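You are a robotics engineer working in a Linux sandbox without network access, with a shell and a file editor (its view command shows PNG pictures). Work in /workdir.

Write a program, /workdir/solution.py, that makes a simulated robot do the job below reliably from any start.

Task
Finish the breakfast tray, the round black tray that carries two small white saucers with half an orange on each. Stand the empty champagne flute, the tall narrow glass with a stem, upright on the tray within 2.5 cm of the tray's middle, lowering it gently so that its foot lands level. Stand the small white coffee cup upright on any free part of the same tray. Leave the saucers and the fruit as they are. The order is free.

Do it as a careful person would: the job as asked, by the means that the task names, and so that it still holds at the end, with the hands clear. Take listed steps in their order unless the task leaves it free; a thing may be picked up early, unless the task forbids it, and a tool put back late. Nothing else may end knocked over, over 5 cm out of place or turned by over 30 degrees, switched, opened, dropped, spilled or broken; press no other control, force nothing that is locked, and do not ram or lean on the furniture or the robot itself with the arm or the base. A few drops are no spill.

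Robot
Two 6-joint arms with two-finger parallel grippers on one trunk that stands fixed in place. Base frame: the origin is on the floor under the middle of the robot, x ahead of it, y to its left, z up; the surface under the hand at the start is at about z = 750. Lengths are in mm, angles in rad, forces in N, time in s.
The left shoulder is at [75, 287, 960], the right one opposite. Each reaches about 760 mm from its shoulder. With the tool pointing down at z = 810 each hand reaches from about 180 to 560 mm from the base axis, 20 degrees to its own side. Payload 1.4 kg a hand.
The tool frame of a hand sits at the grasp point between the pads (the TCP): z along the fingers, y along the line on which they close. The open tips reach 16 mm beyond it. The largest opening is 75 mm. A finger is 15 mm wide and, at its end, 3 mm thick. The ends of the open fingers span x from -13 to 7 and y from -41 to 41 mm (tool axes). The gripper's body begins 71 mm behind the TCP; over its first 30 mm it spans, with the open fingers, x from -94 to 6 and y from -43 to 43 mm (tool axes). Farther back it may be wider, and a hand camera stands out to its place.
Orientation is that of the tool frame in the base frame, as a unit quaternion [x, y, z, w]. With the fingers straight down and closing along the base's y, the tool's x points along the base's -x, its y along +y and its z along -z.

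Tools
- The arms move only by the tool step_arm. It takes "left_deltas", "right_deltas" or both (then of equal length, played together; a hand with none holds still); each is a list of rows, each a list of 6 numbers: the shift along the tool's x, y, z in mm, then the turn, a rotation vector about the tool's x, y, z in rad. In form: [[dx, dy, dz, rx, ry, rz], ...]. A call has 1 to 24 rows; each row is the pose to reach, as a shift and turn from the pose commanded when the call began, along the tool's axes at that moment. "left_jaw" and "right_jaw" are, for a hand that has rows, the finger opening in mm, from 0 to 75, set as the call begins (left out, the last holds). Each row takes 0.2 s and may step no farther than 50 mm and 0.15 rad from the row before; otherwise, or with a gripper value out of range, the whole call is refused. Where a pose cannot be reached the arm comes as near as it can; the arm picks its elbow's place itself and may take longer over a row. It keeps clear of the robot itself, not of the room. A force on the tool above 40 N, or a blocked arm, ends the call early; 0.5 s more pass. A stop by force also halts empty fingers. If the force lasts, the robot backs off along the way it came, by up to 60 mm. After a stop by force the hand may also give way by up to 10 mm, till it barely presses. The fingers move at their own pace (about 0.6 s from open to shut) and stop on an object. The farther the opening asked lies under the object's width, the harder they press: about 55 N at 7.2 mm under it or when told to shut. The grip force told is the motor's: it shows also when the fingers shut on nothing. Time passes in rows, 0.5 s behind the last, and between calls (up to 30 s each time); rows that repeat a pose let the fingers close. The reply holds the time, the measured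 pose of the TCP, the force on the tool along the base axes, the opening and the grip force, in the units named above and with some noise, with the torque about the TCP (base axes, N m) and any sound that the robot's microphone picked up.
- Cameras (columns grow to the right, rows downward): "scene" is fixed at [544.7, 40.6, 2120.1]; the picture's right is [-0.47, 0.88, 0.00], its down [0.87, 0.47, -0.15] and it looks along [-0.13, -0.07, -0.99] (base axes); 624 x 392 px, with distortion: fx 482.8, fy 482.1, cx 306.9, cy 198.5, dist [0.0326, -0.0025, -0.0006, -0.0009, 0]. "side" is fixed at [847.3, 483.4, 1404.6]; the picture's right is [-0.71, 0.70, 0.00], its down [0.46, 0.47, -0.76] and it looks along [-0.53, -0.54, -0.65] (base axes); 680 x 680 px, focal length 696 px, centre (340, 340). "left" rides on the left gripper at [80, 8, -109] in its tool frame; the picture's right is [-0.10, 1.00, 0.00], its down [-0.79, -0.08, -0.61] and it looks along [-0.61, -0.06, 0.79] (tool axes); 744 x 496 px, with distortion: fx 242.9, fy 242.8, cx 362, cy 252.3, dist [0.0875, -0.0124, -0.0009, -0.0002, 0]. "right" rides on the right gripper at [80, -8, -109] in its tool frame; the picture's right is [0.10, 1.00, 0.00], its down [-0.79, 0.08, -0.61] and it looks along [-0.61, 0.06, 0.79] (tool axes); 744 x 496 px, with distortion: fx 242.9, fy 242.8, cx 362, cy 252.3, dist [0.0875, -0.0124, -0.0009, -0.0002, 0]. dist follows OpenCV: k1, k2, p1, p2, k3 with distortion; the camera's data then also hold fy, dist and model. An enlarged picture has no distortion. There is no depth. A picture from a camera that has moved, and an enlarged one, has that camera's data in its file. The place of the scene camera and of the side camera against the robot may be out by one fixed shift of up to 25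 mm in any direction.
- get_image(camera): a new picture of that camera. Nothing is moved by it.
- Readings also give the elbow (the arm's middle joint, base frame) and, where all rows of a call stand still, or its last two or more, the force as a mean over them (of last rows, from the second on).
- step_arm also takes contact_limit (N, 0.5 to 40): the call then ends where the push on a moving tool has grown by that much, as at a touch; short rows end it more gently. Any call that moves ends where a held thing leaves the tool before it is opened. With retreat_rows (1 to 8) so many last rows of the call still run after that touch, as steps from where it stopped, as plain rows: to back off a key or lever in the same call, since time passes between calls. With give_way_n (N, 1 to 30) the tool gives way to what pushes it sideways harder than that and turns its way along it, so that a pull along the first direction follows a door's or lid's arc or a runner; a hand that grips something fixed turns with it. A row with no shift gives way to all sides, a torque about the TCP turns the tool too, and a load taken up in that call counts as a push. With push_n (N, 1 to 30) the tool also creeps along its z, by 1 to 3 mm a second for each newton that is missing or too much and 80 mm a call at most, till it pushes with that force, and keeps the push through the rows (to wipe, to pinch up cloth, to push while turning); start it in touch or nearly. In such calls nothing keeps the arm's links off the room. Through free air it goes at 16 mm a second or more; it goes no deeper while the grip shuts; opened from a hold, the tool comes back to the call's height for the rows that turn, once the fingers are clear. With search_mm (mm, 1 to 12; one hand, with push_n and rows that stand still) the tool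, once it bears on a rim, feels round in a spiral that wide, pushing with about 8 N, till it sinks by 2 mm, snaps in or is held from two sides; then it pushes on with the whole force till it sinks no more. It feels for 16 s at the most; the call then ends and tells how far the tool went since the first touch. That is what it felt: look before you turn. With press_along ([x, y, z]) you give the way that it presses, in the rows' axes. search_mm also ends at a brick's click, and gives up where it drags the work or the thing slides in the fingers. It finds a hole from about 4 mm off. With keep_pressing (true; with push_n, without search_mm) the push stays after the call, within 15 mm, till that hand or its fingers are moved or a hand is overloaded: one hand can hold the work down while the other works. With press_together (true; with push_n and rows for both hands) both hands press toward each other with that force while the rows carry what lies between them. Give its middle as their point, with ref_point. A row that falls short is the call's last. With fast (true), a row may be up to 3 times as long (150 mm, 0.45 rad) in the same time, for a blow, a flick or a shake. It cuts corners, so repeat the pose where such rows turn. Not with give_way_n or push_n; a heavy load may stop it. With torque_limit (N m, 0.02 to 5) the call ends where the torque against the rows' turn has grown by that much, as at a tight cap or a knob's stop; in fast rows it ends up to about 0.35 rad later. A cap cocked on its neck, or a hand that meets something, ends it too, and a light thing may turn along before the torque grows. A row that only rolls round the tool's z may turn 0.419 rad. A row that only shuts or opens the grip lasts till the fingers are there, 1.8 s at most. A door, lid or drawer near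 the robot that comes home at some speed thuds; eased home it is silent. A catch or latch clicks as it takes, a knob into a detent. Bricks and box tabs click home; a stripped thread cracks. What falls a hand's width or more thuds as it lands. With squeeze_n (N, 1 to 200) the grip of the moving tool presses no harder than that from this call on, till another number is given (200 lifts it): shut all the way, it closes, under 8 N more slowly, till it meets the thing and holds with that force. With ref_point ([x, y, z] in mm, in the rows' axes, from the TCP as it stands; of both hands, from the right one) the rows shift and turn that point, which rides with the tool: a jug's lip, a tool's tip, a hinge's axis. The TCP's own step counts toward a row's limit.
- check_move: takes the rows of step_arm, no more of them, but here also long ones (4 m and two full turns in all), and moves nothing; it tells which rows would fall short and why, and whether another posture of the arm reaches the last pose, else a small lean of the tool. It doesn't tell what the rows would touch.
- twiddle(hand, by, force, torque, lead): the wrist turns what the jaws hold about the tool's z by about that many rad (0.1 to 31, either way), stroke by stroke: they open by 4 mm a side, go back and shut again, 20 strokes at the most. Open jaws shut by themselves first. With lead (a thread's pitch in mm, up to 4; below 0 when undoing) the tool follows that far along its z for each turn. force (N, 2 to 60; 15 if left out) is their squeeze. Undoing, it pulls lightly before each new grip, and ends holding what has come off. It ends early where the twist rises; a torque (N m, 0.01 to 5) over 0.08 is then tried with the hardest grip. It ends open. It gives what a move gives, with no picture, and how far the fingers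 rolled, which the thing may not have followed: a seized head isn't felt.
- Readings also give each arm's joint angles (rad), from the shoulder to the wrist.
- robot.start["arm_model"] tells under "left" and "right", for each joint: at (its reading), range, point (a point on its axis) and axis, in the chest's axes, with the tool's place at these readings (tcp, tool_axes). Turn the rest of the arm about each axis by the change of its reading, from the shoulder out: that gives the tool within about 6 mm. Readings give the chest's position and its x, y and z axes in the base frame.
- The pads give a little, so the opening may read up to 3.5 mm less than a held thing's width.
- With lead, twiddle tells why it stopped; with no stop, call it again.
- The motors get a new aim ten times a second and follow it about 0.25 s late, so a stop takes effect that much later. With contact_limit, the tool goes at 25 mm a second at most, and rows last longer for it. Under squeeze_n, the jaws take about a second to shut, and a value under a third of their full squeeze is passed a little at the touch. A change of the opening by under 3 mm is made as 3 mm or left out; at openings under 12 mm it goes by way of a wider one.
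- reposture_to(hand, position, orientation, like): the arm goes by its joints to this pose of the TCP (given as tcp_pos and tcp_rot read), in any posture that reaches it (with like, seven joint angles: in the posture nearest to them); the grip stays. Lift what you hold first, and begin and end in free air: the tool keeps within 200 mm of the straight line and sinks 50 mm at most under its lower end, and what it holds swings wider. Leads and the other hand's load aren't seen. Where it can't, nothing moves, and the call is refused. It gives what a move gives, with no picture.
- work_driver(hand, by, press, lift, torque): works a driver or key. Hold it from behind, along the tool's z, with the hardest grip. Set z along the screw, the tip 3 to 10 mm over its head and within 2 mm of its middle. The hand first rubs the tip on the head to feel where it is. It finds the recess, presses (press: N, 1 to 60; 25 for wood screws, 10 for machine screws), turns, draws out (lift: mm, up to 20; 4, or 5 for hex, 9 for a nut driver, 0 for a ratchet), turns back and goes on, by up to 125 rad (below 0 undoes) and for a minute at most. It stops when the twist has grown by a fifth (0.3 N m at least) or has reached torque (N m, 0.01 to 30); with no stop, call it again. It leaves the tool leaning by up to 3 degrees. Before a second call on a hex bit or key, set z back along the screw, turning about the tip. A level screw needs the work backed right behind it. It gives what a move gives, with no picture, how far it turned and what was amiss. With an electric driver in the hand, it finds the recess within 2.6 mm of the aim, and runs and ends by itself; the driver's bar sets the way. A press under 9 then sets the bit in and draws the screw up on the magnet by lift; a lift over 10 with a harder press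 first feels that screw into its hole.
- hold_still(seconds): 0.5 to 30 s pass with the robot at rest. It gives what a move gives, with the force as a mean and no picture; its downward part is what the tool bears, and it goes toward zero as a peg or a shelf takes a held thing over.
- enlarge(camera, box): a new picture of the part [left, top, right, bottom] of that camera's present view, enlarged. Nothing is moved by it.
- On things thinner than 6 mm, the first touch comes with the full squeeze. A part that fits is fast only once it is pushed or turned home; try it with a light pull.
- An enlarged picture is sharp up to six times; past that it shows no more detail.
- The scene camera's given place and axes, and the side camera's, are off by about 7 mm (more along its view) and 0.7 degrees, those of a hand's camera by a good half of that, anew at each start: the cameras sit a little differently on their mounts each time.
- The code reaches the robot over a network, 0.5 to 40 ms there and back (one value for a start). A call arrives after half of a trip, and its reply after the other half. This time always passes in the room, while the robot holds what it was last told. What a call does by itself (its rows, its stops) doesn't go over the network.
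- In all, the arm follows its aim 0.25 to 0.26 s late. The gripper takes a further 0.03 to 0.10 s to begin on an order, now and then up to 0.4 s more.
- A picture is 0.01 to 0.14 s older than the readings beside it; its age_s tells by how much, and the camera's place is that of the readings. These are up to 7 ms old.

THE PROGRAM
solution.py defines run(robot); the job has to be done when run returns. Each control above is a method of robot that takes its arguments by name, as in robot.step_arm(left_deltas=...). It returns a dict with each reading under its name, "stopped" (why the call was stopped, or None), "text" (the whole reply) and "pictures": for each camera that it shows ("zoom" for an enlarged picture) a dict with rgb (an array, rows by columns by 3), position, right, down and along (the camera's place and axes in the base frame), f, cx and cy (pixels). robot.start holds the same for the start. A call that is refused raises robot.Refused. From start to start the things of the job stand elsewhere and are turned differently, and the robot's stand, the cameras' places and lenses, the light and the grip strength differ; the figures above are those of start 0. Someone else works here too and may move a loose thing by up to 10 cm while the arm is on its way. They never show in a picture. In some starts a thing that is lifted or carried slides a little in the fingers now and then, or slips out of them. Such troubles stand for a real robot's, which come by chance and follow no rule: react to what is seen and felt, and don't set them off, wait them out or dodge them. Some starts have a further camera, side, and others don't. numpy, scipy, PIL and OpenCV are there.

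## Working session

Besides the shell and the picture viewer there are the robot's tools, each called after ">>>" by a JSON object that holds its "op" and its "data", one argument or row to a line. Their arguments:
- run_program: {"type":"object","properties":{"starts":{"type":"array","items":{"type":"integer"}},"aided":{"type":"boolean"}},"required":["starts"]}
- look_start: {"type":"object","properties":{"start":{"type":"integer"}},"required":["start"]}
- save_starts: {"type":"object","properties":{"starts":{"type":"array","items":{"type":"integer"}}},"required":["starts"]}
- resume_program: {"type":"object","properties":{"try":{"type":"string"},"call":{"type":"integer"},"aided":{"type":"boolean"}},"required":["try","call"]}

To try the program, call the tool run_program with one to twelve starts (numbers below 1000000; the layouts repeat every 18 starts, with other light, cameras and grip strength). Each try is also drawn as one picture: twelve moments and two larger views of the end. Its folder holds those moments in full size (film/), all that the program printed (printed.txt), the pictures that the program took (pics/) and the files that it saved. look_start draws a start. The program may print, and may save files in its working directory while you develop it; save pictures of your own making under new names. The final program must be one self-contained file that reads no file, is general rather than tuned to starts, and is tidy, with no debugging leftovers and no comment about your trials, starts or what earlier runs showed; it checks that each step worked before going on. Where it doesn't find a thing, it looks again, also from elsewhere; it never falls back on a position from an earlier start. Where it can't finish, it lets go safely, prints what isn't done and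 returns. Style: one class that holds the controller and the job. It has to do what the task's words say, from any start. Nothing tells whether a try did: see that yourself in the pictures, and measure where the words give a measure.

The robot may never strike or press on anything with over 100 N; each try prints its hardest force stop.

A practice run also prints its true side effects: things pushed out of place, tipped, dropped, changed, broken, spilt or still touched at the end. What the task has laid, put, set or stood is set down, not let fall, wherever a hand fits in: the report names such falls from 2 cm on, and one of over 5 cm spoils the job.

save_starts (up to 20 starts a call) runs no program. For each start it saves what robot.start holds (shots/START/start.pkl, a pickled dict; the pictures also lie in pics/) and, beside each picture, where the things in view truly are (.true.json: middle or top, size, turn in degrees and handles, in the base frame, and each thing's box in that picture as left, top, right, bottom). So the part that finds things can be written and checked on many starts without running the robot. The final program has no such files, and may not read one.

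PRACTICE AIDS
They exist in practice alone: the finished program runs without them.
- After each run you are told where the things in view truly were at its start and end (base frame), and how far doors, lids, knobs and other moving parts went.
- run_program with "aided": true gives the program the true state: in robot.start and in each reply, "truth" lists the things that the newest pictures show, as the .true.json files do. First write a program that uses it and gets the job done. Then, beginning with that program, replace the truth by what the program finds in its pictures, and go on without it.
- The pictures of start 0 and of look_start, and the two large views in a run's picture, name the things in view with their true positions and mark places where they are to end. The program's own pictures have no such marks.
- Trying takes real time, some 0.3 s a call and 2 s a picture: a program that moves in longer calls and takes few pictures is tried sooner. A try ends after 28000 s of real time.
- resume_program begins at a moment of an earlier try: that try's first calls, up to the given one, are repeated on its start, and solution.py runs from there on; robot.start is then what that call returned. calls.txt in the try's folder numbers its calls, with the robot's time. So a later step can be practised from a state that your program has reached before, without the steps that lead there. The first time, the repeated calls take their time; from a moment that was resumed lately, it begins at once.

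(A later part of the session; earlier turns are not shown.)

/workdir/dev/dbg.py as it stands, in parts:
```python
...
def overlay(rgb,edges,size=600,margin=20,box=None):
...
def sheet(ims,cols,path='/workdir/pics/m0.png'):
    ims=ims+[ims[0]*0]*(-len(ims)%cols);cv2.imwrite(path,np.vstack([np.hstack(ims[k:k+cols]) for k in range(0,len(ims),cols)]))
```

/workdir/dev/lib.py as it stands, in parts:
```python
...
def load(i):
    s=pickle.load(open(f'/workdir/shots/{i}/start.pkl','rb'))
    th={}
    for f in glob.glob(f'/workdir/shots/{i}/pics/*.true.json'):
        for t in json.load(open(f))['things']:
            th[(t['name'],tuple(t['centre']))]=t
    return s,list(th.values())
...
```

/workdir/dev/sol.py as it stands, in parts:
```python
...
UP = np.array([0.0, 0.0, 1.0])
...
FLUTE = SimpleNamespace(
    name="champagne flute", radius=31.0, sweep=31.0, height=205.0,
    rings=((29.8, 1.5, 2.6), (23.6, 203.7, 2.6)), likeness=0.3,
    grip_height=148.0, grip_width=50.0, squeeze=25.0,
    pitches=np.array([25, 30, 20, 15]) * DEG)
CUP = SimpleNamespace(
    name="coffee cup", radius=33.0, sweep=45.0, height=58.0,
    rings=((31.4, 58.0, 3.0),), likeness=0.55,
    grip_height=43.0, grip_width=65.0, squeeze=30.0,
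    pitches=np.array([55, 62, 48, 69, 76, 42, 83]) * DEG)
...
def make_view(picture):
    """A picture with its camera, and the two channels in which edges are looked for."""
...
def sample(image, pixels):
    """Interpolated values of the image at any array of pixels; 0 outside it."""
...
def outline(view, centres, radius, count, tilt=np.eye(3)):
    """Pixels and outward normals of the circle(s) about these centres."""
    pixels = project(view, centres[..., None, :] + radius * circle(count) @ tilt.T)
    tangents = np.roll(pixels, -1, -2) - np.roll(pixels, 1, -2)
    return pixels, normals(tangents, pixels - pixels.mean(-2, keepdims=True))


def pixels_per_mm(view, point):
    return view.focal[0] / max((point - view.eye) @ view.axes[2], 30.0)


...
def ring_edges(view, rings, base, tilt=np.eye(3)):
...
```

```bash
cd /workdir/dev; cat t8.py; cat lib.py; cat dbg.py; cat mont.py; cat ../summ.py; cd ..; python3 summ.py $(seq 0 17)
```

```text
from sol import *
import sol,time
from lib import load
for i in range(18):
    s,th=load(i);T={t['name']:t for t in th};t0=time.time()
    j=BreakfastTray(SimpleNamespace(start=s,check_move=lambda **k:{'text':'ok'}))
    c=at_height(np.array(T['round tray']['centre']),750);j.tray=SimpleNamespace(centre=c,saucers=c+np.array([[0,105,0],[0,-105,0]]))
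    for k in(FLUTE,CUP):
        t=T[k.name];j.things[k.name]=SimpleNamespace(kind=k,base=at_height(np.array(t['centre'])-(k is CUP)*12.5*heading(t['yaw']*DEG),750),handle=t['yaw']*DEG)
    sol._LOG.clear();o=[i]
    for _ in range(2):
        p=j.next_plan();r=j.route(p);j.things[p.kind.name]=p.result
        gap=min(hand_clearance(*between(a,b,np.linspace(0,1,12)),p.posts).min() for a,b in zip(r,r[1:]))
        o+=['|',p.hand.name,p.kind.name[-5:],round(p.pick.pitch/DEG),[round((x.yaw-bearing(x.base-p.hand.arm.shoulder))/DEG) for x in(p.pick,p.place)],(p.place.base-c)[:2].round(),'gap',round(gap),'lift',round(r[3][0][2]-r[2][0][2])]
    print(*o,[l.split()[-1] for l in sol._LOG[:2]],round(time.time()-t0))
import pickle,numpy as np,json,glob,cv2
from scipy.spatial.transform import Rotation as Rot
from scipy.optimize import least_squares
def load(i):
    s=pickle.load(open(f'/workdir/shots/{i}/start.pkl','rb'))
    th={}
    for f in glob.glob(f'/workdir/shots/{i}/pics/*.true.json'):
        for t in json.load(open(f))['things']:
            th[(t['name'],tuple(t['centre']))]=t
    return s,list(th.values())
def proj(p,P,R=None,C=None):
    if R is None: R=np.array([p['right'],p['down'],p['along']])
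    if C is None: C=np.array(p['position'])
    q=(np.asarray(P,float)-C)@R.T
    x,y=q[...,0]/q[...,2],q[...,1]/q[...,2]
    if 'dist' in p:
        k1,k2,p1,p2,k3=p['dist']; r2=x*x+y*y; g=1+k1*r2+k2*r2**2+k3*r2**3
        x,y=x*g+2*p1*x*y+p2*(r2+2*x*x),y*g+p1*(r2+2*y*y)+2*p2*x*y
    return np.stack([p['f']*x+p['cx'],p.get('fy',p['f'])*y+p['cy']],-1)
def fk(m,q):
    R=np.eye(3);t=np.zeros(3)
    for a,p,ax,qq in zip(m['at'],m['point'],m['axis'],q):
        r=Rot.from_rotvec(np.array(ax)*(qq-a)).as_matrix();p=np.array(p)
        t=t+R@(p-r@p);R=R@r
    return R@m['tcp']+t+[0,0,960],R@np.array(m['tool_axes']).T
def toolR(yaw,pitch):
    z=np.array([np.cos(yaw)*np.cos(pitch),np.sin(yaw)*np.cos(pitch),-np.sin(pitch)]);y=np.array([-np.sin(yaw),np.cos(yaw),0])
    return np.stack([np.cross(y,z),y,z],1)
def ik(m,P,R,q0=None):
    idx=[0,1,3,4,5,6];rg=np.array(m['range'])[idx]
    def full(x):
        q=np.zeros(7);q[idx]=x;return q
    def f(x):
        p,r=fk(m,full(x));return np.r_[p-P,200*Rot.from_matrix(r@R.T).as_rotvec()]
    r=least_squares(f,np.array(m['at'] if q0 is None else q0)[idx],bounds=rg.T)
    return full(r.x),np.linalg.norm(r.fun)
import cv2,numpy as np
def overlay(rgb,edges,size=600,margin=20,box=None):
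    P=np.concatenate([e.pixels[np.broadcast_to(e.use,len(e.pixels))] for e in edges]);h,w=rgb.shape[:2]
    if box is None:
        lo=np.clip(P.min(0)-margin,0,[w-20,h-20]);hi=np.clip(P.max(0)+margin,20,[w,h]);c=(lo+hi)/2;r=(hi-lo).max()/2
    else: c=np.array(box[:2]);r=box[2]
    k=size/2/r;M=np.array([[k,0,size/2-k*c[0]],[0,k,size/2-k*c[1]]])
    im=cv2.warpAffine(np.ascontiguousarray(rgb[...,::-1]),M,(size,size),flags=cv2.INTER_CUBIC)
    for u in P*k+M[:,2]:
        if abs(u).max()<3000:cv2.circle(im,(int(round(u[0])),int(round(u[1]))),1 if size>=500 else 0,(0,255,0),-1)
    return im
def sheet(ims,cols,path='/workdir/pics/m0.png'):
    ims=ims+[ims[0]*0]*(-len(ims)%cols);cv2.imwrite(path,np.vstack([np.hstack(ims[k:k+cols]) for k in range(0,len(ims),cols)]))
import sys
from PIL import Image
out,cols,w=sys.argv[1],int(sys.argv[2]),int(sys.argv[3])
ims=[Image.open(f).convert('RGB') for f in sys.argv[4:]]
ims=[i.resize((w,int(i.height*w/i.width)),Image.LANCZOS) for i in ims]
rows=[ims[k:k+cols] for k in range(0,len(ims),cols)]
W=Image.new('RGB',(w*cols,sum(max(i.height for i in r) for r in rows)));y=0
for r in rows:
    for k,i in enumerate(r):W.paste(i,(k*w,y))
    y+=max(i.height for i in r)
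W.save(out)
import pickle,numpy as np,json,glob,sys
from PIL import Image
for i in map(int,sys.argv[1:]):
    s=pickle.load(open(f'shots/{i}/start.pkl','rb'))
    th={}
    for f in glob.glob(f'shots/{i}/pics/*.true.json'):
        for t in json.load(open(f))['things']:
            th[(t['name'],tuple(t['centre']))]=t
    print('==',i,list(s['pictures']),s['left_tcp_pos'],s['right_tcp_pos'],s['chest position'],s['chest axes'][0],s['pictures']['scene']['position'],s['pictures']['scene']['rgb'].shape,s['pictures']['scene']['f'],s['pictures']['left']['f'],s['pictures']['left']['rgb'].shape)
    for k in sorted(th):
        t=th[k]
        if t['name']!='orange half':print('   ',t['name'],t['centre'],t['size'],t['yaw'],t['foot_top_z'])
== 0 ['scene', 'right', 'left', 'side'] [260.4, 85.2, 987.9] [338.0, -256.2, 987.9] [-0.2, 0.0, 960.2] [1.0, -0.0004, 0.0] [ 544.7   40.6 2120.1] (392, 624, 3) 482.8 242.9 (496, 744, 3)
    champagne flute [421.0, -202.0, 852.0] [62.0, 62.0, 205.0] -179.0 [750.0, 955.0]
    coffee cup [282.0, -207.0, 779.0] [90.0, 65.0, 58.0] -138.0 [750.0, 808.0]
    round tray [480.0, 50.0, 762.0] [350.0, 350.0, 24.0] 180.0 [750.0, 774.0]
    saucer [480.0, -55.0, 756.0] [100.0, 95.0, 4.0] 180.0 [754.0, 758.0]
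    saucer [480.0, 155.0, 756.0] [100.0, 95.0, 4.0] 180.0 [754.0, 758.0]
== 1 ['scene', 'right', 'left', 'side'] [309.2, 122.2, 988.5] [267.4, -460.4, 985.7] [0.1, 0.0, 959.9] [1.0, -0.0004, 0.0] [ 381.5 -260.7 1852.9] (392, 624, 3) 524.2 242.9 (496, 744, 3)
    champagne flute [444.0, -128.0, 852.0] [62.0, 62.0, 205.0] -136.0 [750.0, 955.0]
    coffee cup [336.0, -140.0, 779.0] [90.0, 65.0, 58.0] -95.0 [750.0, 808.0]
    round tray [480.0, 150.0, 762.0] [350.0, 350.0, 24.0] 180.0 [750.0, 774.0]
    saucer [480.0, 45.0, 756.0] [100.0, 95.0, 4.0] 180.0 [754.0, 758.0]
    saucer [480.0, 255.0, 756.0] [100.0, 95.0, 4.0] 180.0 [754.0, 758.0]
== 2 ['scene', 'right', 'left', 'side'] [261.8, 79.8, 988.1] [297.9, -150.2, 988.5] [0.1, 0.1, 960.0] [1.0, -0.0004, 0.0] [ 614.1 -126.5 2119.6] (392, 624, 3) 524.2 242.9 (496, 744, 3)
    champagne flute [589.0, -154.0, 852.0] [62.0, 62.0, 205.0] 140.0 [750.0, 955.0]
    coffee cup [339.0, -198.0, 779.0] [90.0, 65.0, 58.0] 153.0 [750.0, 808.0]
    round tray [530.0, 100.0, 762.0] [350.0, 350.0, 24.0] 180.0 [750.0, 774.0]
    saucer [530.0, -5.0, 756.0] [100.0, 95.0, 4.0] 180.0 [754.0, 758.0]
    saucer [530.0, 205.0, 756.0] [100.0, 95.0, 4.0] 180.0 [754.0, 758.0]
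== 3 ['scene', 'right', 'left', 'side'] [311.3, 117.6, 988.6] [248.2, -477.5, 987.3] [-0.2, 0.2, 960.0] [1.0, -0.0004, 0.0] [ 358.9  -19.3 1880.3] (392, 624, 3) 303.9 242.9 (496, 744, 3)
    champagne flute [449.0, -163.0, 852.0] [62.0, 62.0, 205.0] -155.0 [750.0, 955.0]
    coffee cup [255.0, -172.0, 779.0] [90.0, 65.0, 58.0] -41.0 [750.0, 808.0]
    round tray [480.0, 100.0, 762.0] [350.0, 350.0, 24.0] 180.0 [750.0, 774.0]
    saucer [480.0, -5.0, 756.0] [100.0, 95.0, 4.0] 180.0 [754.0, 758.0]
    saucer [480.0, 205.0, 756.0] [100.0, 95.0, 4.0] 180.0 [754.0, 758.0]
== 4 ['scene', 'right', 'left', 'side'] [248.3, 111.0, 1019.2] [259.9, -466.6, 986.2] [0.2, 0.1, 960.2] [1.0, -0.0004, 0.0] [ 318.5 -371.6 1846.2] (392, 624, 3) 524.2 242.9 (496, 744, 3)
    champagne flute [389.0, -207.0, 852.0] [62.0, 62.0, 205.0] -18.0 [750.0, 955.0]
    coffee cup [235.0, -26.0, 779.0] [90.0, 65.0, 58.0] -75.0 [750.0, 808.0]
    round tray [480.0, 100.0, 762.0] [350.0, 350.0, 24.0] 180.0 [750.0, 774.0]
    saucer [480.0, -5.0, 756.0] [100.0, 95.0, 4.0] 180.0 [754.0, 758.0]
    saucer [480.0, 205.0, 756.0] [100.0, 95.0, 4.0] 180.0 [754.0, 758.0]
== 5 ['scene', 'right', 'left', 'side'] [263.3, 76.0, 988.1] [293.4, -156.7, 987.8] [-0.1, 0.0, 959.9] [1.0, -0.0004, 0.0] [ 609. -271. 1711.] (392, 624, 3) 524.2 242.9 (496, 744, 3)
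    champagne flute [579.0, -162.0, 852.0] [62.0, 62.0, 205.0] -158.0 [750.0, 955.0]
    coffee cup [416.0, -214.0, 779.0] [90.0, 65.0, 58.0] -151.0 [750.0, 808.0]
    round tray [530.0, 100.0, 762.0] [350.0, 350.0, 24.0] 180.0 [750.0, 774.0]
    saucer [530.0, -5.0, 756.0] [100.0, 95.0, 4.0] 180.0 [754.0, 758.0]
    saucer [530.0, 205.0, 756.0] [100.0, 95.0, 4.0] 180.0 [754.0, 758.0]
== 6 ['scene', 'right', 'left', 'side'] [265.7, 65.7, 988.2] [226.9, -498.6, 986.9] [-0.3, -0.1, 959.9] [1.0, -0.0004, 0.0] [ 498.3 -439.  1817.7] (392, 624, 3) 524.2 242.9 (496, 744, 3)
    champagne flute [454.0, -235.0, 852.0] [62.0, 62.0, 205.0] -36.0 [750.0, 955.0]
    coffee cup [293.0, -225.0, 779.0] [90.0, 65.0, 58.0] -161.0 [750.0, 808.0]
    round tray [530.0, 50.0, 762.0] [350.0, 350.0, 24.0] 180.0 [750.0, 774.0]
    saucer [530.0, -55.0, 756.0] [100.0, 95.0, 4.0] 180.0 [754.0, 758.0]
    saucer [530.0, 155.0, 756.0] [100.0, 95.0, 4.0] 180.0 [754.0, 758.0]
== 7 ['scene', 'right', 'left', 'side'] [308.6, 124.3, 988.2] [246.0, -482.8, 987.2] [-0.1, 0.0, 960.0] [1.0, -0.0004, 0.0] [ 383.4 -229.8 1863. ] (392, 624, 3) 524.2 242.9 (496, 744, 3)
    champagne flute [525.0, -214.0, 852.0] [62.0, 62.0, 205.0] -83.0 [750.0, 955.0]
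    coffee cup [355.0, -173.0, 779.0] [90.0, 65.0, 58.0] 155.0 [750.0, 808.0]
    round tray [530.0, 100.0, 762.0] [350.0, 350.0, 24.0] 180.0 [750.0, 774.0]
    saucer [530.0, -5.0, 756.0] [100.0, 95.0, 4.0] 180.0 [754.0, 758.0]
    saucer [530.0, 205.0, 756.0] [100.0, 95.0, 4.0] 180.0 [754.0, 758.0]
== 8 ['scene', 'right', 'left', 'side'] [265.0, 69.4, 987.5] [330.7, -214.7, 987.8] [0.2, 0.2, 960.1] [1.0, -0.0004, 0.0] [ 570.8 -188.3 1760.3] (392, 624, 3) 481.4 242.9 (496, 744, 3)
    champagne flute [617.0, -267.0, 852.0] [62.0, 62.0, 205.0] 177.0 [750.0, 955.0]
    coffee cup [455.0, -256.0, 779.0] [90.0, 65.0, 58.0] 139.0 [750.0, 808.0]
    round tray [580.0, 50.0, 762.0] [350.0, 350.0, 24.0] 180.0 [750.0, 774.0]
    saucer [580.0, -55.0, 756.0] [100.0, 95.0, 4.0] 180.0 [754.0, 758.0]
    saucer [580.0, 155.0, 756.0] [100.0, 95.0, 4.0] 180.0 [754.0, 758.0]
== 9 ['scene', 'right', 'left', 'side'] [300.4, 147.7, 1021.4] [254.4, -469.7, 985.7] [0.0, -0.1, 960.1] [1.0, -0.0004, 0.0] [  68.9  -50.9 1801.4] (392, 624, 3) 524.2 242.9 (496, 744, 3)
    champagne flute [398.0, -185.0, 852.0] [62.0, 62.0, 205.0] -16.0 [750.0, 955.0]
    coffee cup [349.0, -100.0, 779.0] [90.0, 65.0, 58.0] 180.0 [750.0, 808.0]
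    round tray [530.0, 100.0, 762.0] [350.0, 350.0, 24.0] 180.0 [750.0, 774.0]
    saucer [530.0, -5.0, 756.0] [100.0, 95.0, 4.0] 180.0 [754.0, 758.0]
    saucer [530.0, 205.0, 756.0] [100.0, 95.0, 4.0] 180.0 [754.0, 758.0]
== 10 ['scene', 'right', 'left', 'side'] [312.6, 120.2, 987.9] [337.4, -206.4, 988.3] [-0.1, -0.0, 960.0] [1.0, -0.0004, 0.0] [ 326.2   -6.2 1785.9] (392, 624, 3) 421.6 242.9 (496, 744, 3)
    champagne flute [593.0, -133.0, 852.0] [62.0, 62.0, 205.0] -48.0 [750.0, 955.0]
    coffee cup [378.0, -202.0, 779.0] [90.0, 65.0, 58.0] 47.0 [750.0, 808.0]
    round tray [530.0, 100.0, 762.0] [350.0, 350.0, 24.0] 180.0 [750.0, 774.0]
    saucer [530.0, -5.0, 756.0] [100.0, 95.0, 4.0] 180.0 [754.0, 758.0]
    saucer [530.0, 205.0, 756.0] [100.0, 95.0, 4.0] 180.0 [754.0, 758.0]
== 11 ['scene', 'right', 'left', 'side'] [260.2, 83.0, 1024.7] [239.9, -486.9, 986.1] [-0.0, 0.0, 960.1] [1.0, -0.0004, 0.0] [ 705.6  -47.4 1827.2] (392, 624, 3) 411.8 242.9 (496, 744, 3)
    champagne flute [683.0, -214.0, 852.0] [62.0, 62.0, 205.0] -126.0 [750.0, 955.0]
    coffee cup [349.0, -181.0, 779.0] [90.0, 65.0, 58.0] -103.0 [750.0, 808.0]
    round tray [580.0, 50.0, 762.0] [350.0, 350.0, 24.0] 180.0 [750.0, 774.0]
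    saucer [580.0, -55.0, 756.0] [100.0, 95.0, 4.0] 180.0 [754.0, 758.0]
    saucer [580.0, 155.0, 756.0] [100.0, 95.0, 4.0] 180.0 [754.0, 758.0]
== 12 ['scene', 'right', 'left', 'side'] [288.8, 162.0, 987.7] [266.7, -461.3, 985.6] [-0.1, -0.0, 959.9] [1.0, -0.0004, 0.0] [ 512.8   -7.8 1869.6] (392, 624, 3) 524.2 242.9 (496, 744, 3)
    champagne flute [600.0, -123.0, 852.0] [62.0, 62.0, 205.0] 178.0 [750.0, 955.0]
    coffee cup [450.0, -140.0, 779.0] [90.0, 65.0, 58.0] -164.0 [750.0, 808.0]
    round tray [580.0, 150.0, 762.0] [350.0, 350.0, 24.0] 180.0 [750.0, 774.0]
    saucer [580.0, 45.0, 756.0] [100.0, 95.0, 4.0] 180.0 [754.0, 758.0]
    saucer [580.0, 255.0, 756.0] [100.0, 95.0, 4.0] 180.0 [754.0, 758.0]
== 13 ['scene', 'right', 'left', 'side'] [263.6, 68.6, 988.2] [250.9, -477.0, 989.6] [0.1, 0.1, 960.0] [1.0, -0.0004, 0.0] [ 709.6  -53.2 1805.2] (392, 624, 3) 450.2 242.9 (496, 744, 3)
    champagne flute [602.0, -168.0, 852.0] [62.0, 62.0, 205.0] 100.0 [750.0, 955.0]
    coffee cup [434.0, -179.0, 779.0] [90.0, 65.0, 58.0] 178.0 [750.0, 808.0]
    round tray [530.0, 100.0, 762.0] [350.0, 350.0, 24.0] 180.0 [750.0, 774.0]
    saucer [530.0, -5.0, 756.0] [100.0, 95.0, 4.0] 180.0 [754.0, 758.0]
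    saucer [530.0, 205.0, 756.0] [100.0, 95.0, 4.0] 180.0 [754.0, 758.0]
== 14 ['scene', 'right', 'left', 'side'] [264.2, 72.3, 988.1] [229.5, -496.1, 1014.7] [-0.2, 0.2, 960.0] [1.0, -0.0004, 0.0] [ 495.  -440.6 1816.4] (392, 624, 3) 524.2 242.9 (496, 744, 3)
    champagne flute [492.0, -225.0, 852.0] [62.0, 62.0, 205.0] 135.0 [750.0, 955.0]
    coffee cup [375.0, -242.0, 779.0] [90.0, 65.0, 58.0] 129.0 [750.0, 808.0]
    round tray [580.0, 50.0, 762.0] [350.0, 350.0, 24.0] 180.0 [750.0, 774.0]
    saucer [580.0, -55.0, 756.0] [100.0, 95.0, 4.0] 180.0 [754.0, 758.0]
    saucer [580.0, 155.0, 756.0] [100.0, 95.0, 4.0] 180.0 [754.0, 758.0]
== 15 ['scene', 'right', 'left', 'side'] [306.5, 134.0, 988.0] [250.1, -477.0, 987.1] [0.1, -0.0, 959.9] [1.0, -0.0004, 0.0] [ 564.  -250.5 1831.2] (392, 624, 3) 524.2 242.9 (496, 744, 3)
    champagne flute [497.0, -132.0, 852.0] [62.0, 62.0, 205.0] 122.0 [750.0, 955.0]
    coffee cup [302.0, -198.0, 779.0] [90.0, 65.0, 58.0] -115.0 [750.0, 808.0]
    round tray [480.0, 100.0, 762.0] [350.0, 350.0, 24.0] 180.0 [750.0, 774.0]
    saucer [480.0, -5.0, 756.0] [100.0, 95.0, 4.0] 180.0 [754.0, 758.0]
    saucer [480.0, 205.0, 756.0] [100.0, 95.0, 4.0] 180.0 [754.0, 758.0]
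== 16 ['scene', 'right', 'left', 'side'] [264.6, 73.4, 988.0] [226.2, -504.3, 987.1] [-0.1, -0.1, 960.0] [1.0, -0.0004, 0.0] [ 486.1 -378.4 1839.2] (392, 624, 3) 524.2 242.9 (496, 744, 3)
    champagne flute [506.0, -260.0, 852.0] [62.0, 62.0, 205.0] 154.0 [750.0, 955.0]
    coffee cup [303.0, -232.0, 779.0] [90.0, 65.0, 58.0] 23.0 [750.0, 808.0]
    round tray [530.0, 50.0, 762.0] [350.0, 350.0, 24.0] 180.0 [750.0, 774.0]
    saucer [530.0, -55.0, 756.0] [100.0, 95.0, 4.0] 180.0 [754.0, 758.0]
    saucer [530.0, 155.0, 756.0] [100.0, 95.0, 4.0] 180.0 [754.0, 758.0]
== 17 ['scene', 'right', 'left', 'side'] [272.3, 27.1, 989.1] [222.6, -505.9, 986.2] [0.1, 0.1, 960.0] [1.0, -0.0004, 0.0] [ 594.  -375.5 1813.5] (392, 624, 3) 524.2 242.9 (496, 744, 3)
    champagne flute [517.0, -238.0, 852.0] [62.0, 62.0, 205.0] 1.0 [750.0, 955.0]
    coffee cup [245.0, -255.0, 779.0] [90.0, 65.0, 58.0] 165.0 [750.0, 808.0]
    round tray [480.0, 50.0, 762.0] [350.0, 350.0, 24.0] 180.0 [750.0, 774.0]
    saucer [480.0, -55.0, 756.0] [100.0, 95.0, 4.0] 180.0 [754.0, 758.0]
    saucer [480.0, 155.0, 756.0] [100.0, 95.0, 4.0] 180.0 [754.0, 758.0]
```

>>> {"op": "run_program", "data": {
  "starts": [2],
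  "aided": true
}}

```text
start 2: the program ran to its end; ended at 80 s after 81 calls; force stops 0; side effects: none; picture: runs/006_start2/film.png
truly, at the start (base frame, mm): champagne flute middle [589.0, -154.0, 852.0], turned 140.0 degrees; round tray middle [530.0, 100.0, 762.0], turned 180.0 degrees; coffee cup middle [339.0, -198.0, 779.0], turned 153.0 degrees; orange half middle [530.0, -5.0, 774.0], turned 180.0 degrees; saucer middle [530.0, -5.0, 756.0], turned 180.0 degrees; orange half middle [530.0, 205.0, 774.0], turned 180.0 degrees; saucer middle [530.0, 205.0, 756.0], turned 180.0 degrees
truly, at the end (base frame, mm): champagne flute middle [530.0, 104.0, 856.0], turned 165.0 degrees; round tray middle [530.0, 100.0, 762.0], turned 180.0 degrees; coffee cup middle [339.0, -198.0, 779.0], turned 153.0 degrees; orange half middle [530.0, 205.0, 774.0], turned 180.0 degrees; saucer middle [530.0, 205.0, 756.0], turned 180.0 degrees
Setback: no thing that is left can be found and reached.
Setback: no thing that is left can be found and reached.
Setback: no thing that is left can be found and reached.
```

```bash
cd /workdir; cat runs/006_start2/log.txt; ls runs/006_start2/pics | head -80
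```

```text
  6   9.6 tray [511.9 111.3 750. ] 1.66 [[ 0. -105. 0. ] [ 0.2 105.1 0. ]]
  7   9.6 find champagne flute [ 571.2 -142.9 750. ] 0.51 0.52 171 0.20
  8   9.6 find coffee cup [ 329.5 -192.5 750. ] 0.96 0.35 150 0.99
  9   9.6 find coffee cup [ 572.6 -144.8 750. ] 0.38 0.27 168 0.20
 10   9.6 find coffee cup [426.7 464.7 750. ] 0.24 0.08 48 0.31
 11   9.6 find coffee cup [498.3 464.7 750. ] 0.26 0.07 132 0.32
 13  17.0 mount right [1.5 2.1 6.7] 0.86
 13  17.0 learn right [-10. 0.1 -9.2] [-5.8 1.8 1.4] [] 146 0.87
 15  20.4 mount left [ 3.3 2.3 -8.8] 0.89
 15  20.4 learn left [-20. 9.8 0.6] [-2.7 1.9 3.8] [] 142 0.90
 16  20.4 order champagne flute 0.00 0.00
 16  20.4 plan right champagne flute 25.00 17.08 42.31 [0. 0. 4.]
 19  22.8 mount left [ 3.5 1.8 -9. ] 0.92
 19  22.8 learn left [-0.5 0.7 0.7] [-0.1 -0.1 -0.3] [] 157 0.82
 21  25.1 mount right [1.3 2.4 6.9] 0.93
 21  25.1 learn right [-5. 7.6 -3.4] [ 0.1 -0. 0.6] [] 130 0.84
 21  25.1 sight champagne flute [0. 1. 0.] 0.98
 21  25.1 learn right [-0.7 0.2 1.5] [-0.2 -0. -0.1] [ 0.1 -0.7] 120 0.80
 24  27.8 mount right [1.4 2.1 6.9] 0.93
 24  27.8 learn right [ 0.5 -2.2 -2.8] [ 0.2 -0.4 0.1] [] 85 0.70
 24  27.8 sight champagne flute [-3. -2. 0.] 1.00
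 24  27.8 learn right [-1.1 -0.4 0.7] [-0.1 -0. -0.1] [ 0.8 -0.6] 90 0.85
 25  27.8 mount right [1.5 2.1 7. ] 0.93
 25  27.8 learn right [ 0.1 0. -0.2] [0.1 0. 0.1] [] 85 0.70
 25  27.8 sight champagne flute [-1. 0. 0.] 1.00
 25  27.8 learn right [-0.3 -0.2 0.3] [-0. -0. -0.] [ 1. -0.1] 90 0.86
 30  32.9 TRUE grip [ 59. -254.] (0.0, 'tilt', 0, 'yaw', 140.0) w 74.90 0.10
 32  36.5 TRUE shut [ 59. -255.] (0.0, 'tilt', 1, 'yaw', 140.0) w 50.20 23.50
 34  38.7 TRUE lifted [ 49. -258.] (31.0, 'tilt', 4, 'yaw', 140.0) w 50.20 23.00
 36  42.3 mount left [ 3.3 1.7 -9. ] 0.90
 36  42.3 learn left [-0.2 0.1 -0.2] [ 0. -0.1 -0. ] [] 157 0.85
 37  42.3 watch [ 4.9 -0.5 -5.2] [0.1 1.1] 0.69 base [-5.8 -7.5 43.6] tilt [2.7 0.9]
 38  42.3 TRUE watch [-3. -6.] (44.0, 'tilt', 2, 'yaw', 164.0) w 50.20 23.50
 41  44.8 watch [ 0.7 -1.7 -1.9] [ 0.3 -0.2] 0.86 base [ 0.5 -0.4 17.9] tilt [ 0.2 -0.5]
 42  44.8 TRUE watch [-2. 1.] (21.0, 'tilt', 0, 'yaw', 165.0) w 50.20 22.90
 44  47.2 lower 5.49 [-1.9 -2.5 -3.5] [1.0, -0.9, 1.1] [0.04, 0.12, 0.02] [ 0. -0.5]
 45  48.2 lower 1.94 [-2.6 -2.8 -5.1] [0.8, -0.4, 1.9] [0.03, 0.08, 0.02] [ 0.2 -0.3]
 46  49.1 lower -0.94 [-2.4 -2.4 -6. ] [-0.9, -0.5, 0.5] [0.0, 0.08, 0.03] [ 0.2 -0.3]
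 47  50.1 lower -1.34 [-2.4 -2.4 -4.4] [1.1, -0.1, 0.4] [-0.01, 0.1, 0.05] [ 0.2 -0.4]
 48  51.0 lower -1.55 [-2.4 -2.2 -2.6] [0.5, 0.1, 2.0] [-0.03, 0.11, 0.05] [ 0. -0.4]
 49  52.0 lower -3.10 [-1.8 -1.8 -2.1] [1.8, 0.6, 0.4] [-0.07, 0.15, 0.03] [-0.2 -0.6]
 50  52.9 lower -3.20 [-1.8 -1.6 -0.2] [-0.3, -0.6, 1.0] [-0.07, 0.17, 0.05] [-0.2 -0.7]
 51  53.8 lower -3.41 [-1.6 -1.7 1.6] [-1.1, -1.3, 1.8] [-0.07, 0.18, 0.02] [-0.4 -0.9]
 52  54.8 lower -3.46 [-1.1 -1.1 3.6] [-2.8, -2.5, 1.5] [-0.06, 0.14, 0.02] [-0.6 -1.1]
 53  54.8 watch [-0.1 -0.3 -1. ] [-0.5 0.5] 0.86 base [ 1.3 1.9 -0.5] tilt [-0.2 -0.6]
 54  54.8 TRUE watch [-1. 3.] (4.0, 'tilt', 1, 'yaw', 165.0) w 50.20 22.50
 56  57.3 TRUE open [0. 4.] (4.0, 'tilt', 0, 'yaw', 165.0) w 74.90 0.00
 62  70.7 tray [511.9 111.4 750. ] -0.07 [[ 0. -105. 0. ] [ 0.2 105.1 0. ]]
 63  70.7 find champagne flute [511.6 115.8 754. ] 0.63 0.73 66 0.40
 64  70.7 find coffee cup [ 329.5 -192.5 750. ] 0.96 0.36 150 0.99
 65  70.7 find coffee cup [517.3 108.9 754. ] 0.26 0.24 150 0.69
 66  70.7 find coffee cup [426.8 464.9 750. ] 0.28 0.08 48 0.27
 67  70.7 find coffee cup [498.3 464.6 750. ] 0.25 0.07 132 0.31
 67  70.7 PRINT Setback: no thing that is left can be found and reached.
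 69  70.7 tray [511.9 111.4 750. ] 0.07 [[ 0.1 -105. 0. ] [ 0.2 105.1 0. ]]
 70  70.7 find champagne flute [511.6 115.8 754. ] 0.63 0.73 66 0.39
 71  70.7 find coffee cup [ 330.5 -193.7 750. ] 0.95 0.34 150 1.00
 72  70.7 find coffee cup [517.2 108.9 754. ] 0.26 0.25 150 0.70
 73  70.7 find coffee cup [426.9 465. 750. ] 0.29 0.07 48 0.25
 74  70.7 find coffee cup [498.3 464.6 750. ] 0.25 0.08 132 0.31
 74  70.7 PRINT Setback: no thing that is left can be found and reached.
 76  70.7 tray [511.9 111.3 750. ] 0.02 [[ 0.1 -105. 0. ] [ 0.2 105.1 0. ]]
 77  70.7 find champagne flute [511.6 115.8 754. ] 0.63 0.73 66 0.40
 78  70.7 find coffee cup [ 330.4 -193.6 750. ] 0.95 0.34 150 1.00
 79  70.7 find coffee cup [517.2 108.9 754. ] 0.27 0.24 150 0.69
 80  70.7 find coffee cup [427.2 464.9 750. ] 0.29 0.07 48 0.22
 81  70.7 find coffee cup [498.3 464.7 750. ] 0.26 0.07 132 0.31
 81  70.7 PRINT Setback: no thing that is left can be found and reached.
 81  70.7 cpu 14.11
000_left.json
000_left.png
000_right.json
000_right.png
000_scene.json
000_scene.png
000_side.json
000_side.png
006_scene.json
006_scene.png
007_zoom.json
007_zoom.png
008_zoom.json
008_zoom.png
009_zoom.json
009_zoom.png
010_zoom.json
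010_zoom.png
011_zoom.json
011_zoom.png
012_zoom.json
012_zoom.png
015_right.json
015_right.png
017_left.json
017_left.png
022_left.json
022_left.png
024_right.json
024_right.png
027_right.json
027_right.png
028_right.json
028_right.png
034_zoom.json
034_zoom.png
037_zoom.json
037_zoom.png
040_zoom.json
040_zoom.png
042_left.json
042_left.png
043_zoom.json
043_zoom.png
044_zoom.json
044_zoom.png
048_zoom.json
048_zoom.png
049_zoom.json
049_zoom.png
062_zoom.json
062_zoom.png
063_zoom.json
063_zoom.png
065_zoom.json
065_zoom.png
072_scene.json
072_scene.png
073_zoom.json
073_zoom.png
074_zoom.json
074_zoom.png
075_zoom.json
075_zoom.png
076_zoom.json
076_zoom.png
077_zoom.json
077_zoom.png
078_zoom.json
078_zoom.png
079_scene.json
079_scene.png
080_zoom.json
080_zoom.png
081_zoom.json
081_zoom.png
082_zoom.json
082_zoom.png
083_zoom.json
083_zoom.png
```

View /workdir/runs/006_start2/film.png

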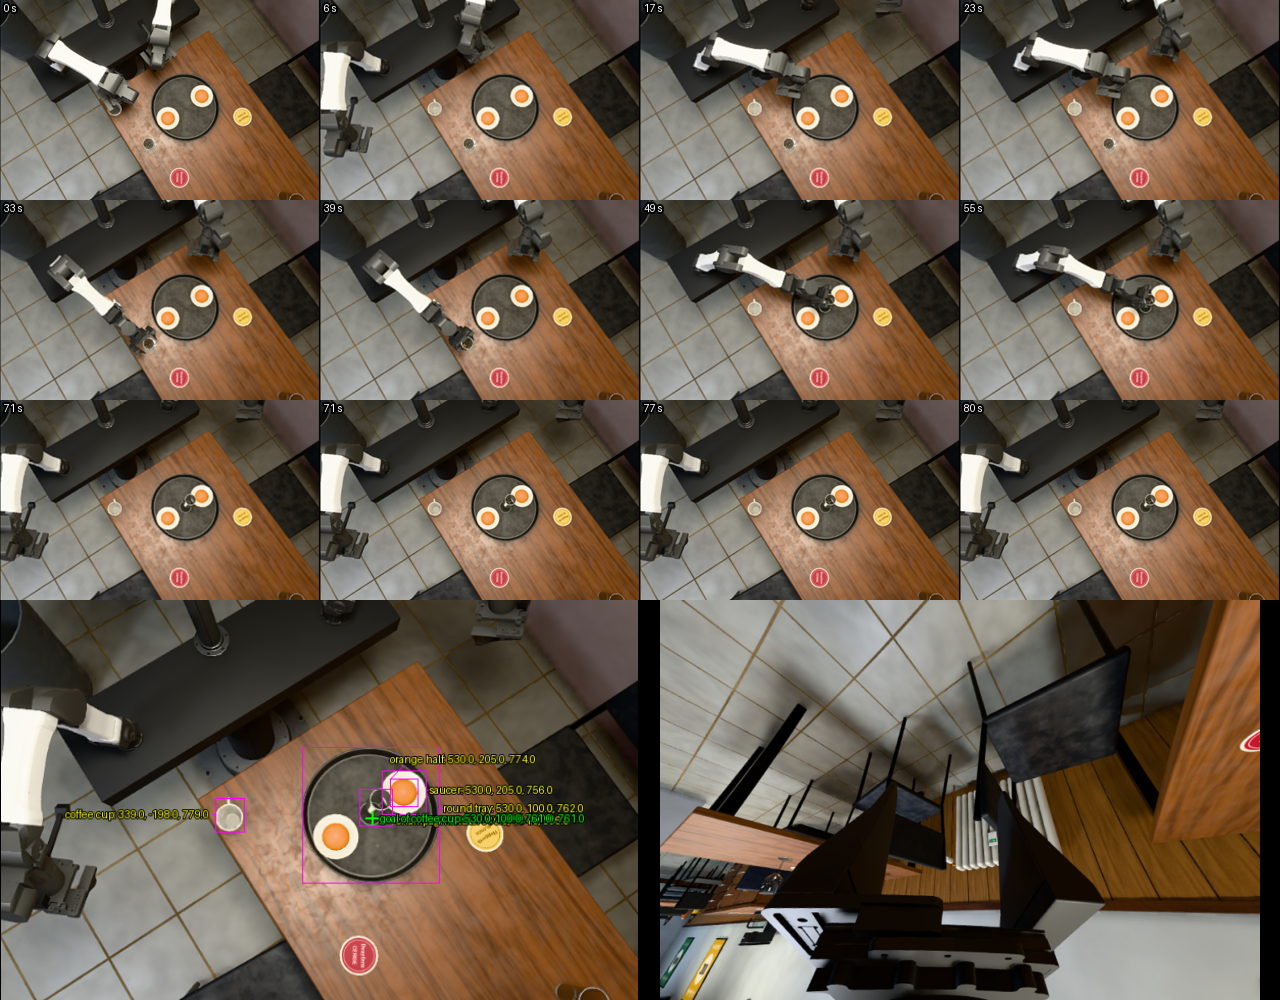

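```bash
cd /workdir/runs/006_start2/pics; python3 /workdir/dev/mont.py /workdir/pics/m0.png 3 520 008_zoom.png 009_zoom.png 024_right.png 028_right.png 042_left.png 043_zoom.png 048_zoom.png 062_zoom.png 034_zoom.png
```

```text
(no output)
```

View /workdir/pics/m0.png

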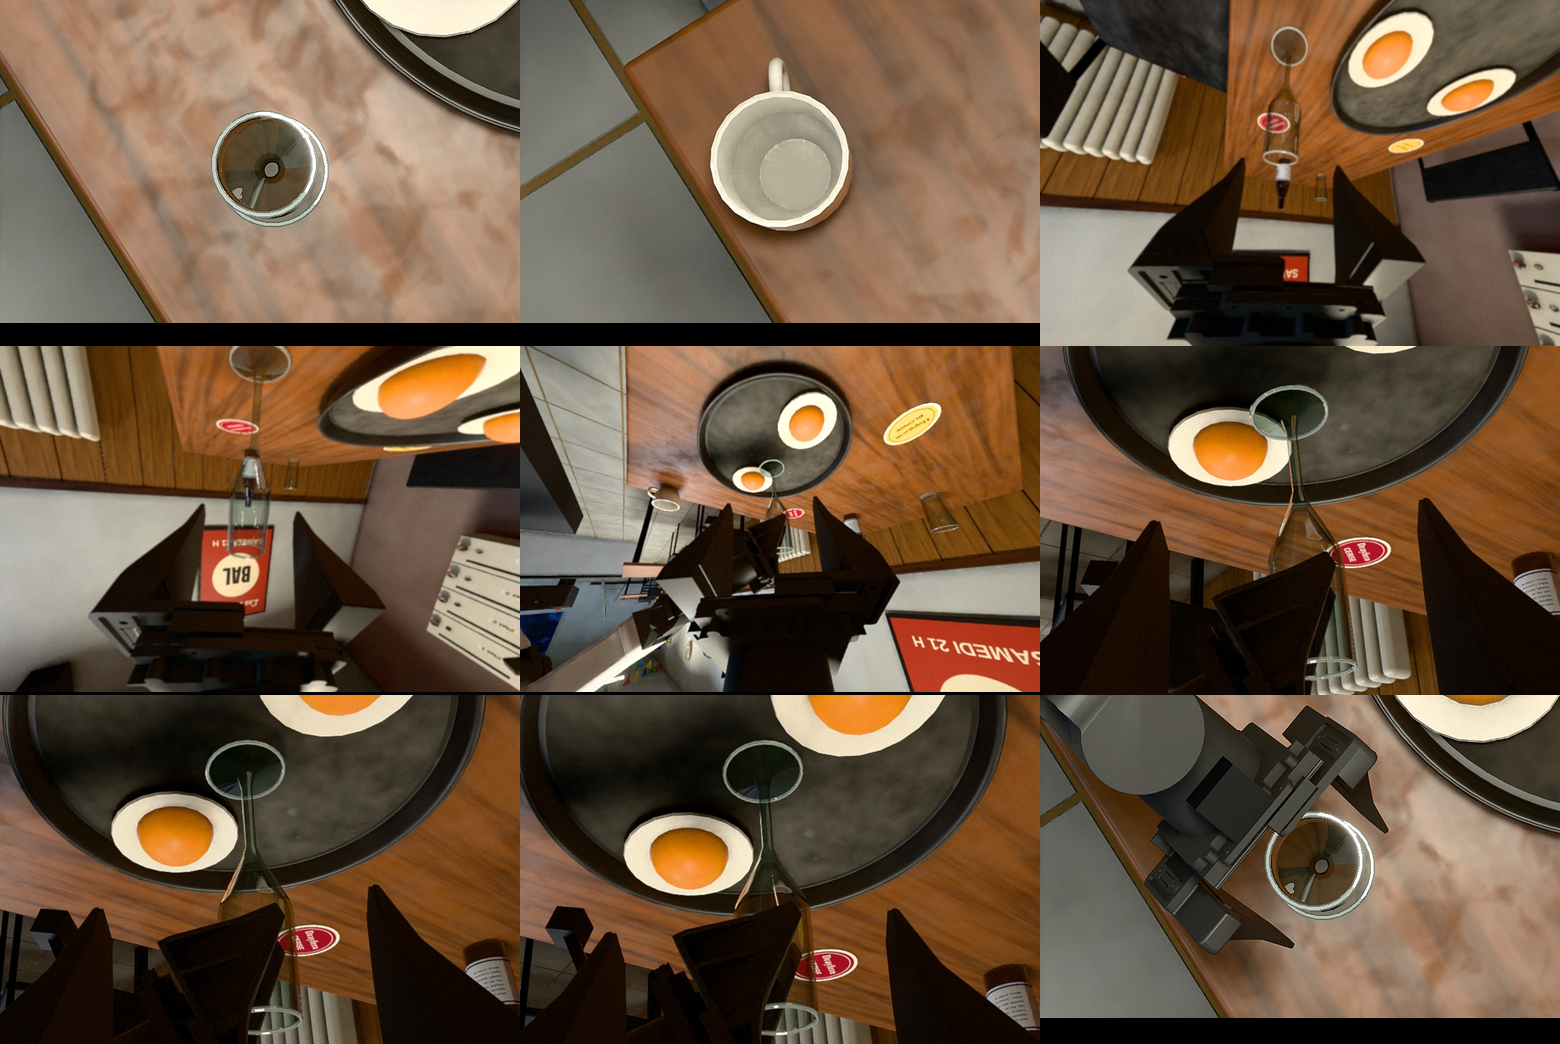

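```bash
cd /workdir/dev; cat >> lib.py <<'E'
def pic(path):
    from PIL import Image
    p=json.load(open(path+'.json'));p['rgb']=np.array(Image.open(path+'.png').convert('RGB'));return p
E
cat ../runs/006_start2/pics/009_zoom.json; cat > t9.py <<'E'
from sol import *
from lib import pic
from dbg import *
ims=[]
for n,kind,b in (('009',CUP,[329.5,-192.5,750]),('008',FLUTE,[571.2,-142.9,750])):
    p=pic(f'../runs/006_start2/pics/{n}_zoom');v=make_view(p);v.eye=v.eye-1.66*UP;b=np.array(b)
    ims.append(overlay(p['rgb'],ring_edges(v,kind.rings,b)));print(pixels_per_mm(v,b))
    for r0,h,w in kind.rings:
        rs=np.arange(r0-4,r0+4,.4);print(np.round(rs,1));print(np.array([sample(v.light,outline(v,b+h*UP,r,90)[0]).mean() for r in rs]))
sheet(ims,2)
E
python3 t9.py
```

```text
{"position": [614.1, -126.5, 2119.6], "right": [0.5496, 0.8354, 0.0], "down": [0.822, -0.5408, -0.1786], "along": [-0.1492, 0.0982, -0.9839], "f": 3230.6, "cx": 824.9, "cy": 101.6, "age_s": 0.076}2.337800379759918
[27.4 27.8 28.2 28.6 29.  29.4 29.8 30.2 30.6 31.  31.4 31.8 32.2 32.6 33.  33.4 33.8 34.2 34.6 35. ]
[17.3 17.3 17.4 17.4 17.4 17.5 17.6 17.7 17.8 17.9 18.  18.2 18.3 18.2 17.9 17.4 17.  16.6 16.3 15.9]
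2.155316709301716
[25.8 26.2 26.6 27.  27.4 27.8 28.2 28.6 29.  29.4 29.8 30.2 30.6 31.  31.4 31.8 32.2 32.6 33.  33.4]
[15.9 15.9 15.9 16.  16.  16.  16.1 16.5 17.  17.1 17.  16.7 16.4 16.4 16.6 16.8 16.9 17.1 17.1 17.2]
[19.6 20.  20.4 20.8 21.2 21.6 22.  22.4 22.8 23.2 23.6 24.  24.4 24.8 25.2 25.6 26.  26.4 26.8 27.2]
[14.7 14.7 14.7 14.8 15.3 15.8 16.3 16.8 17.1 17.4 17.5 17.6 17.6 17.5 17.4 17.2 17.  16.8 16.7 16.8]
```

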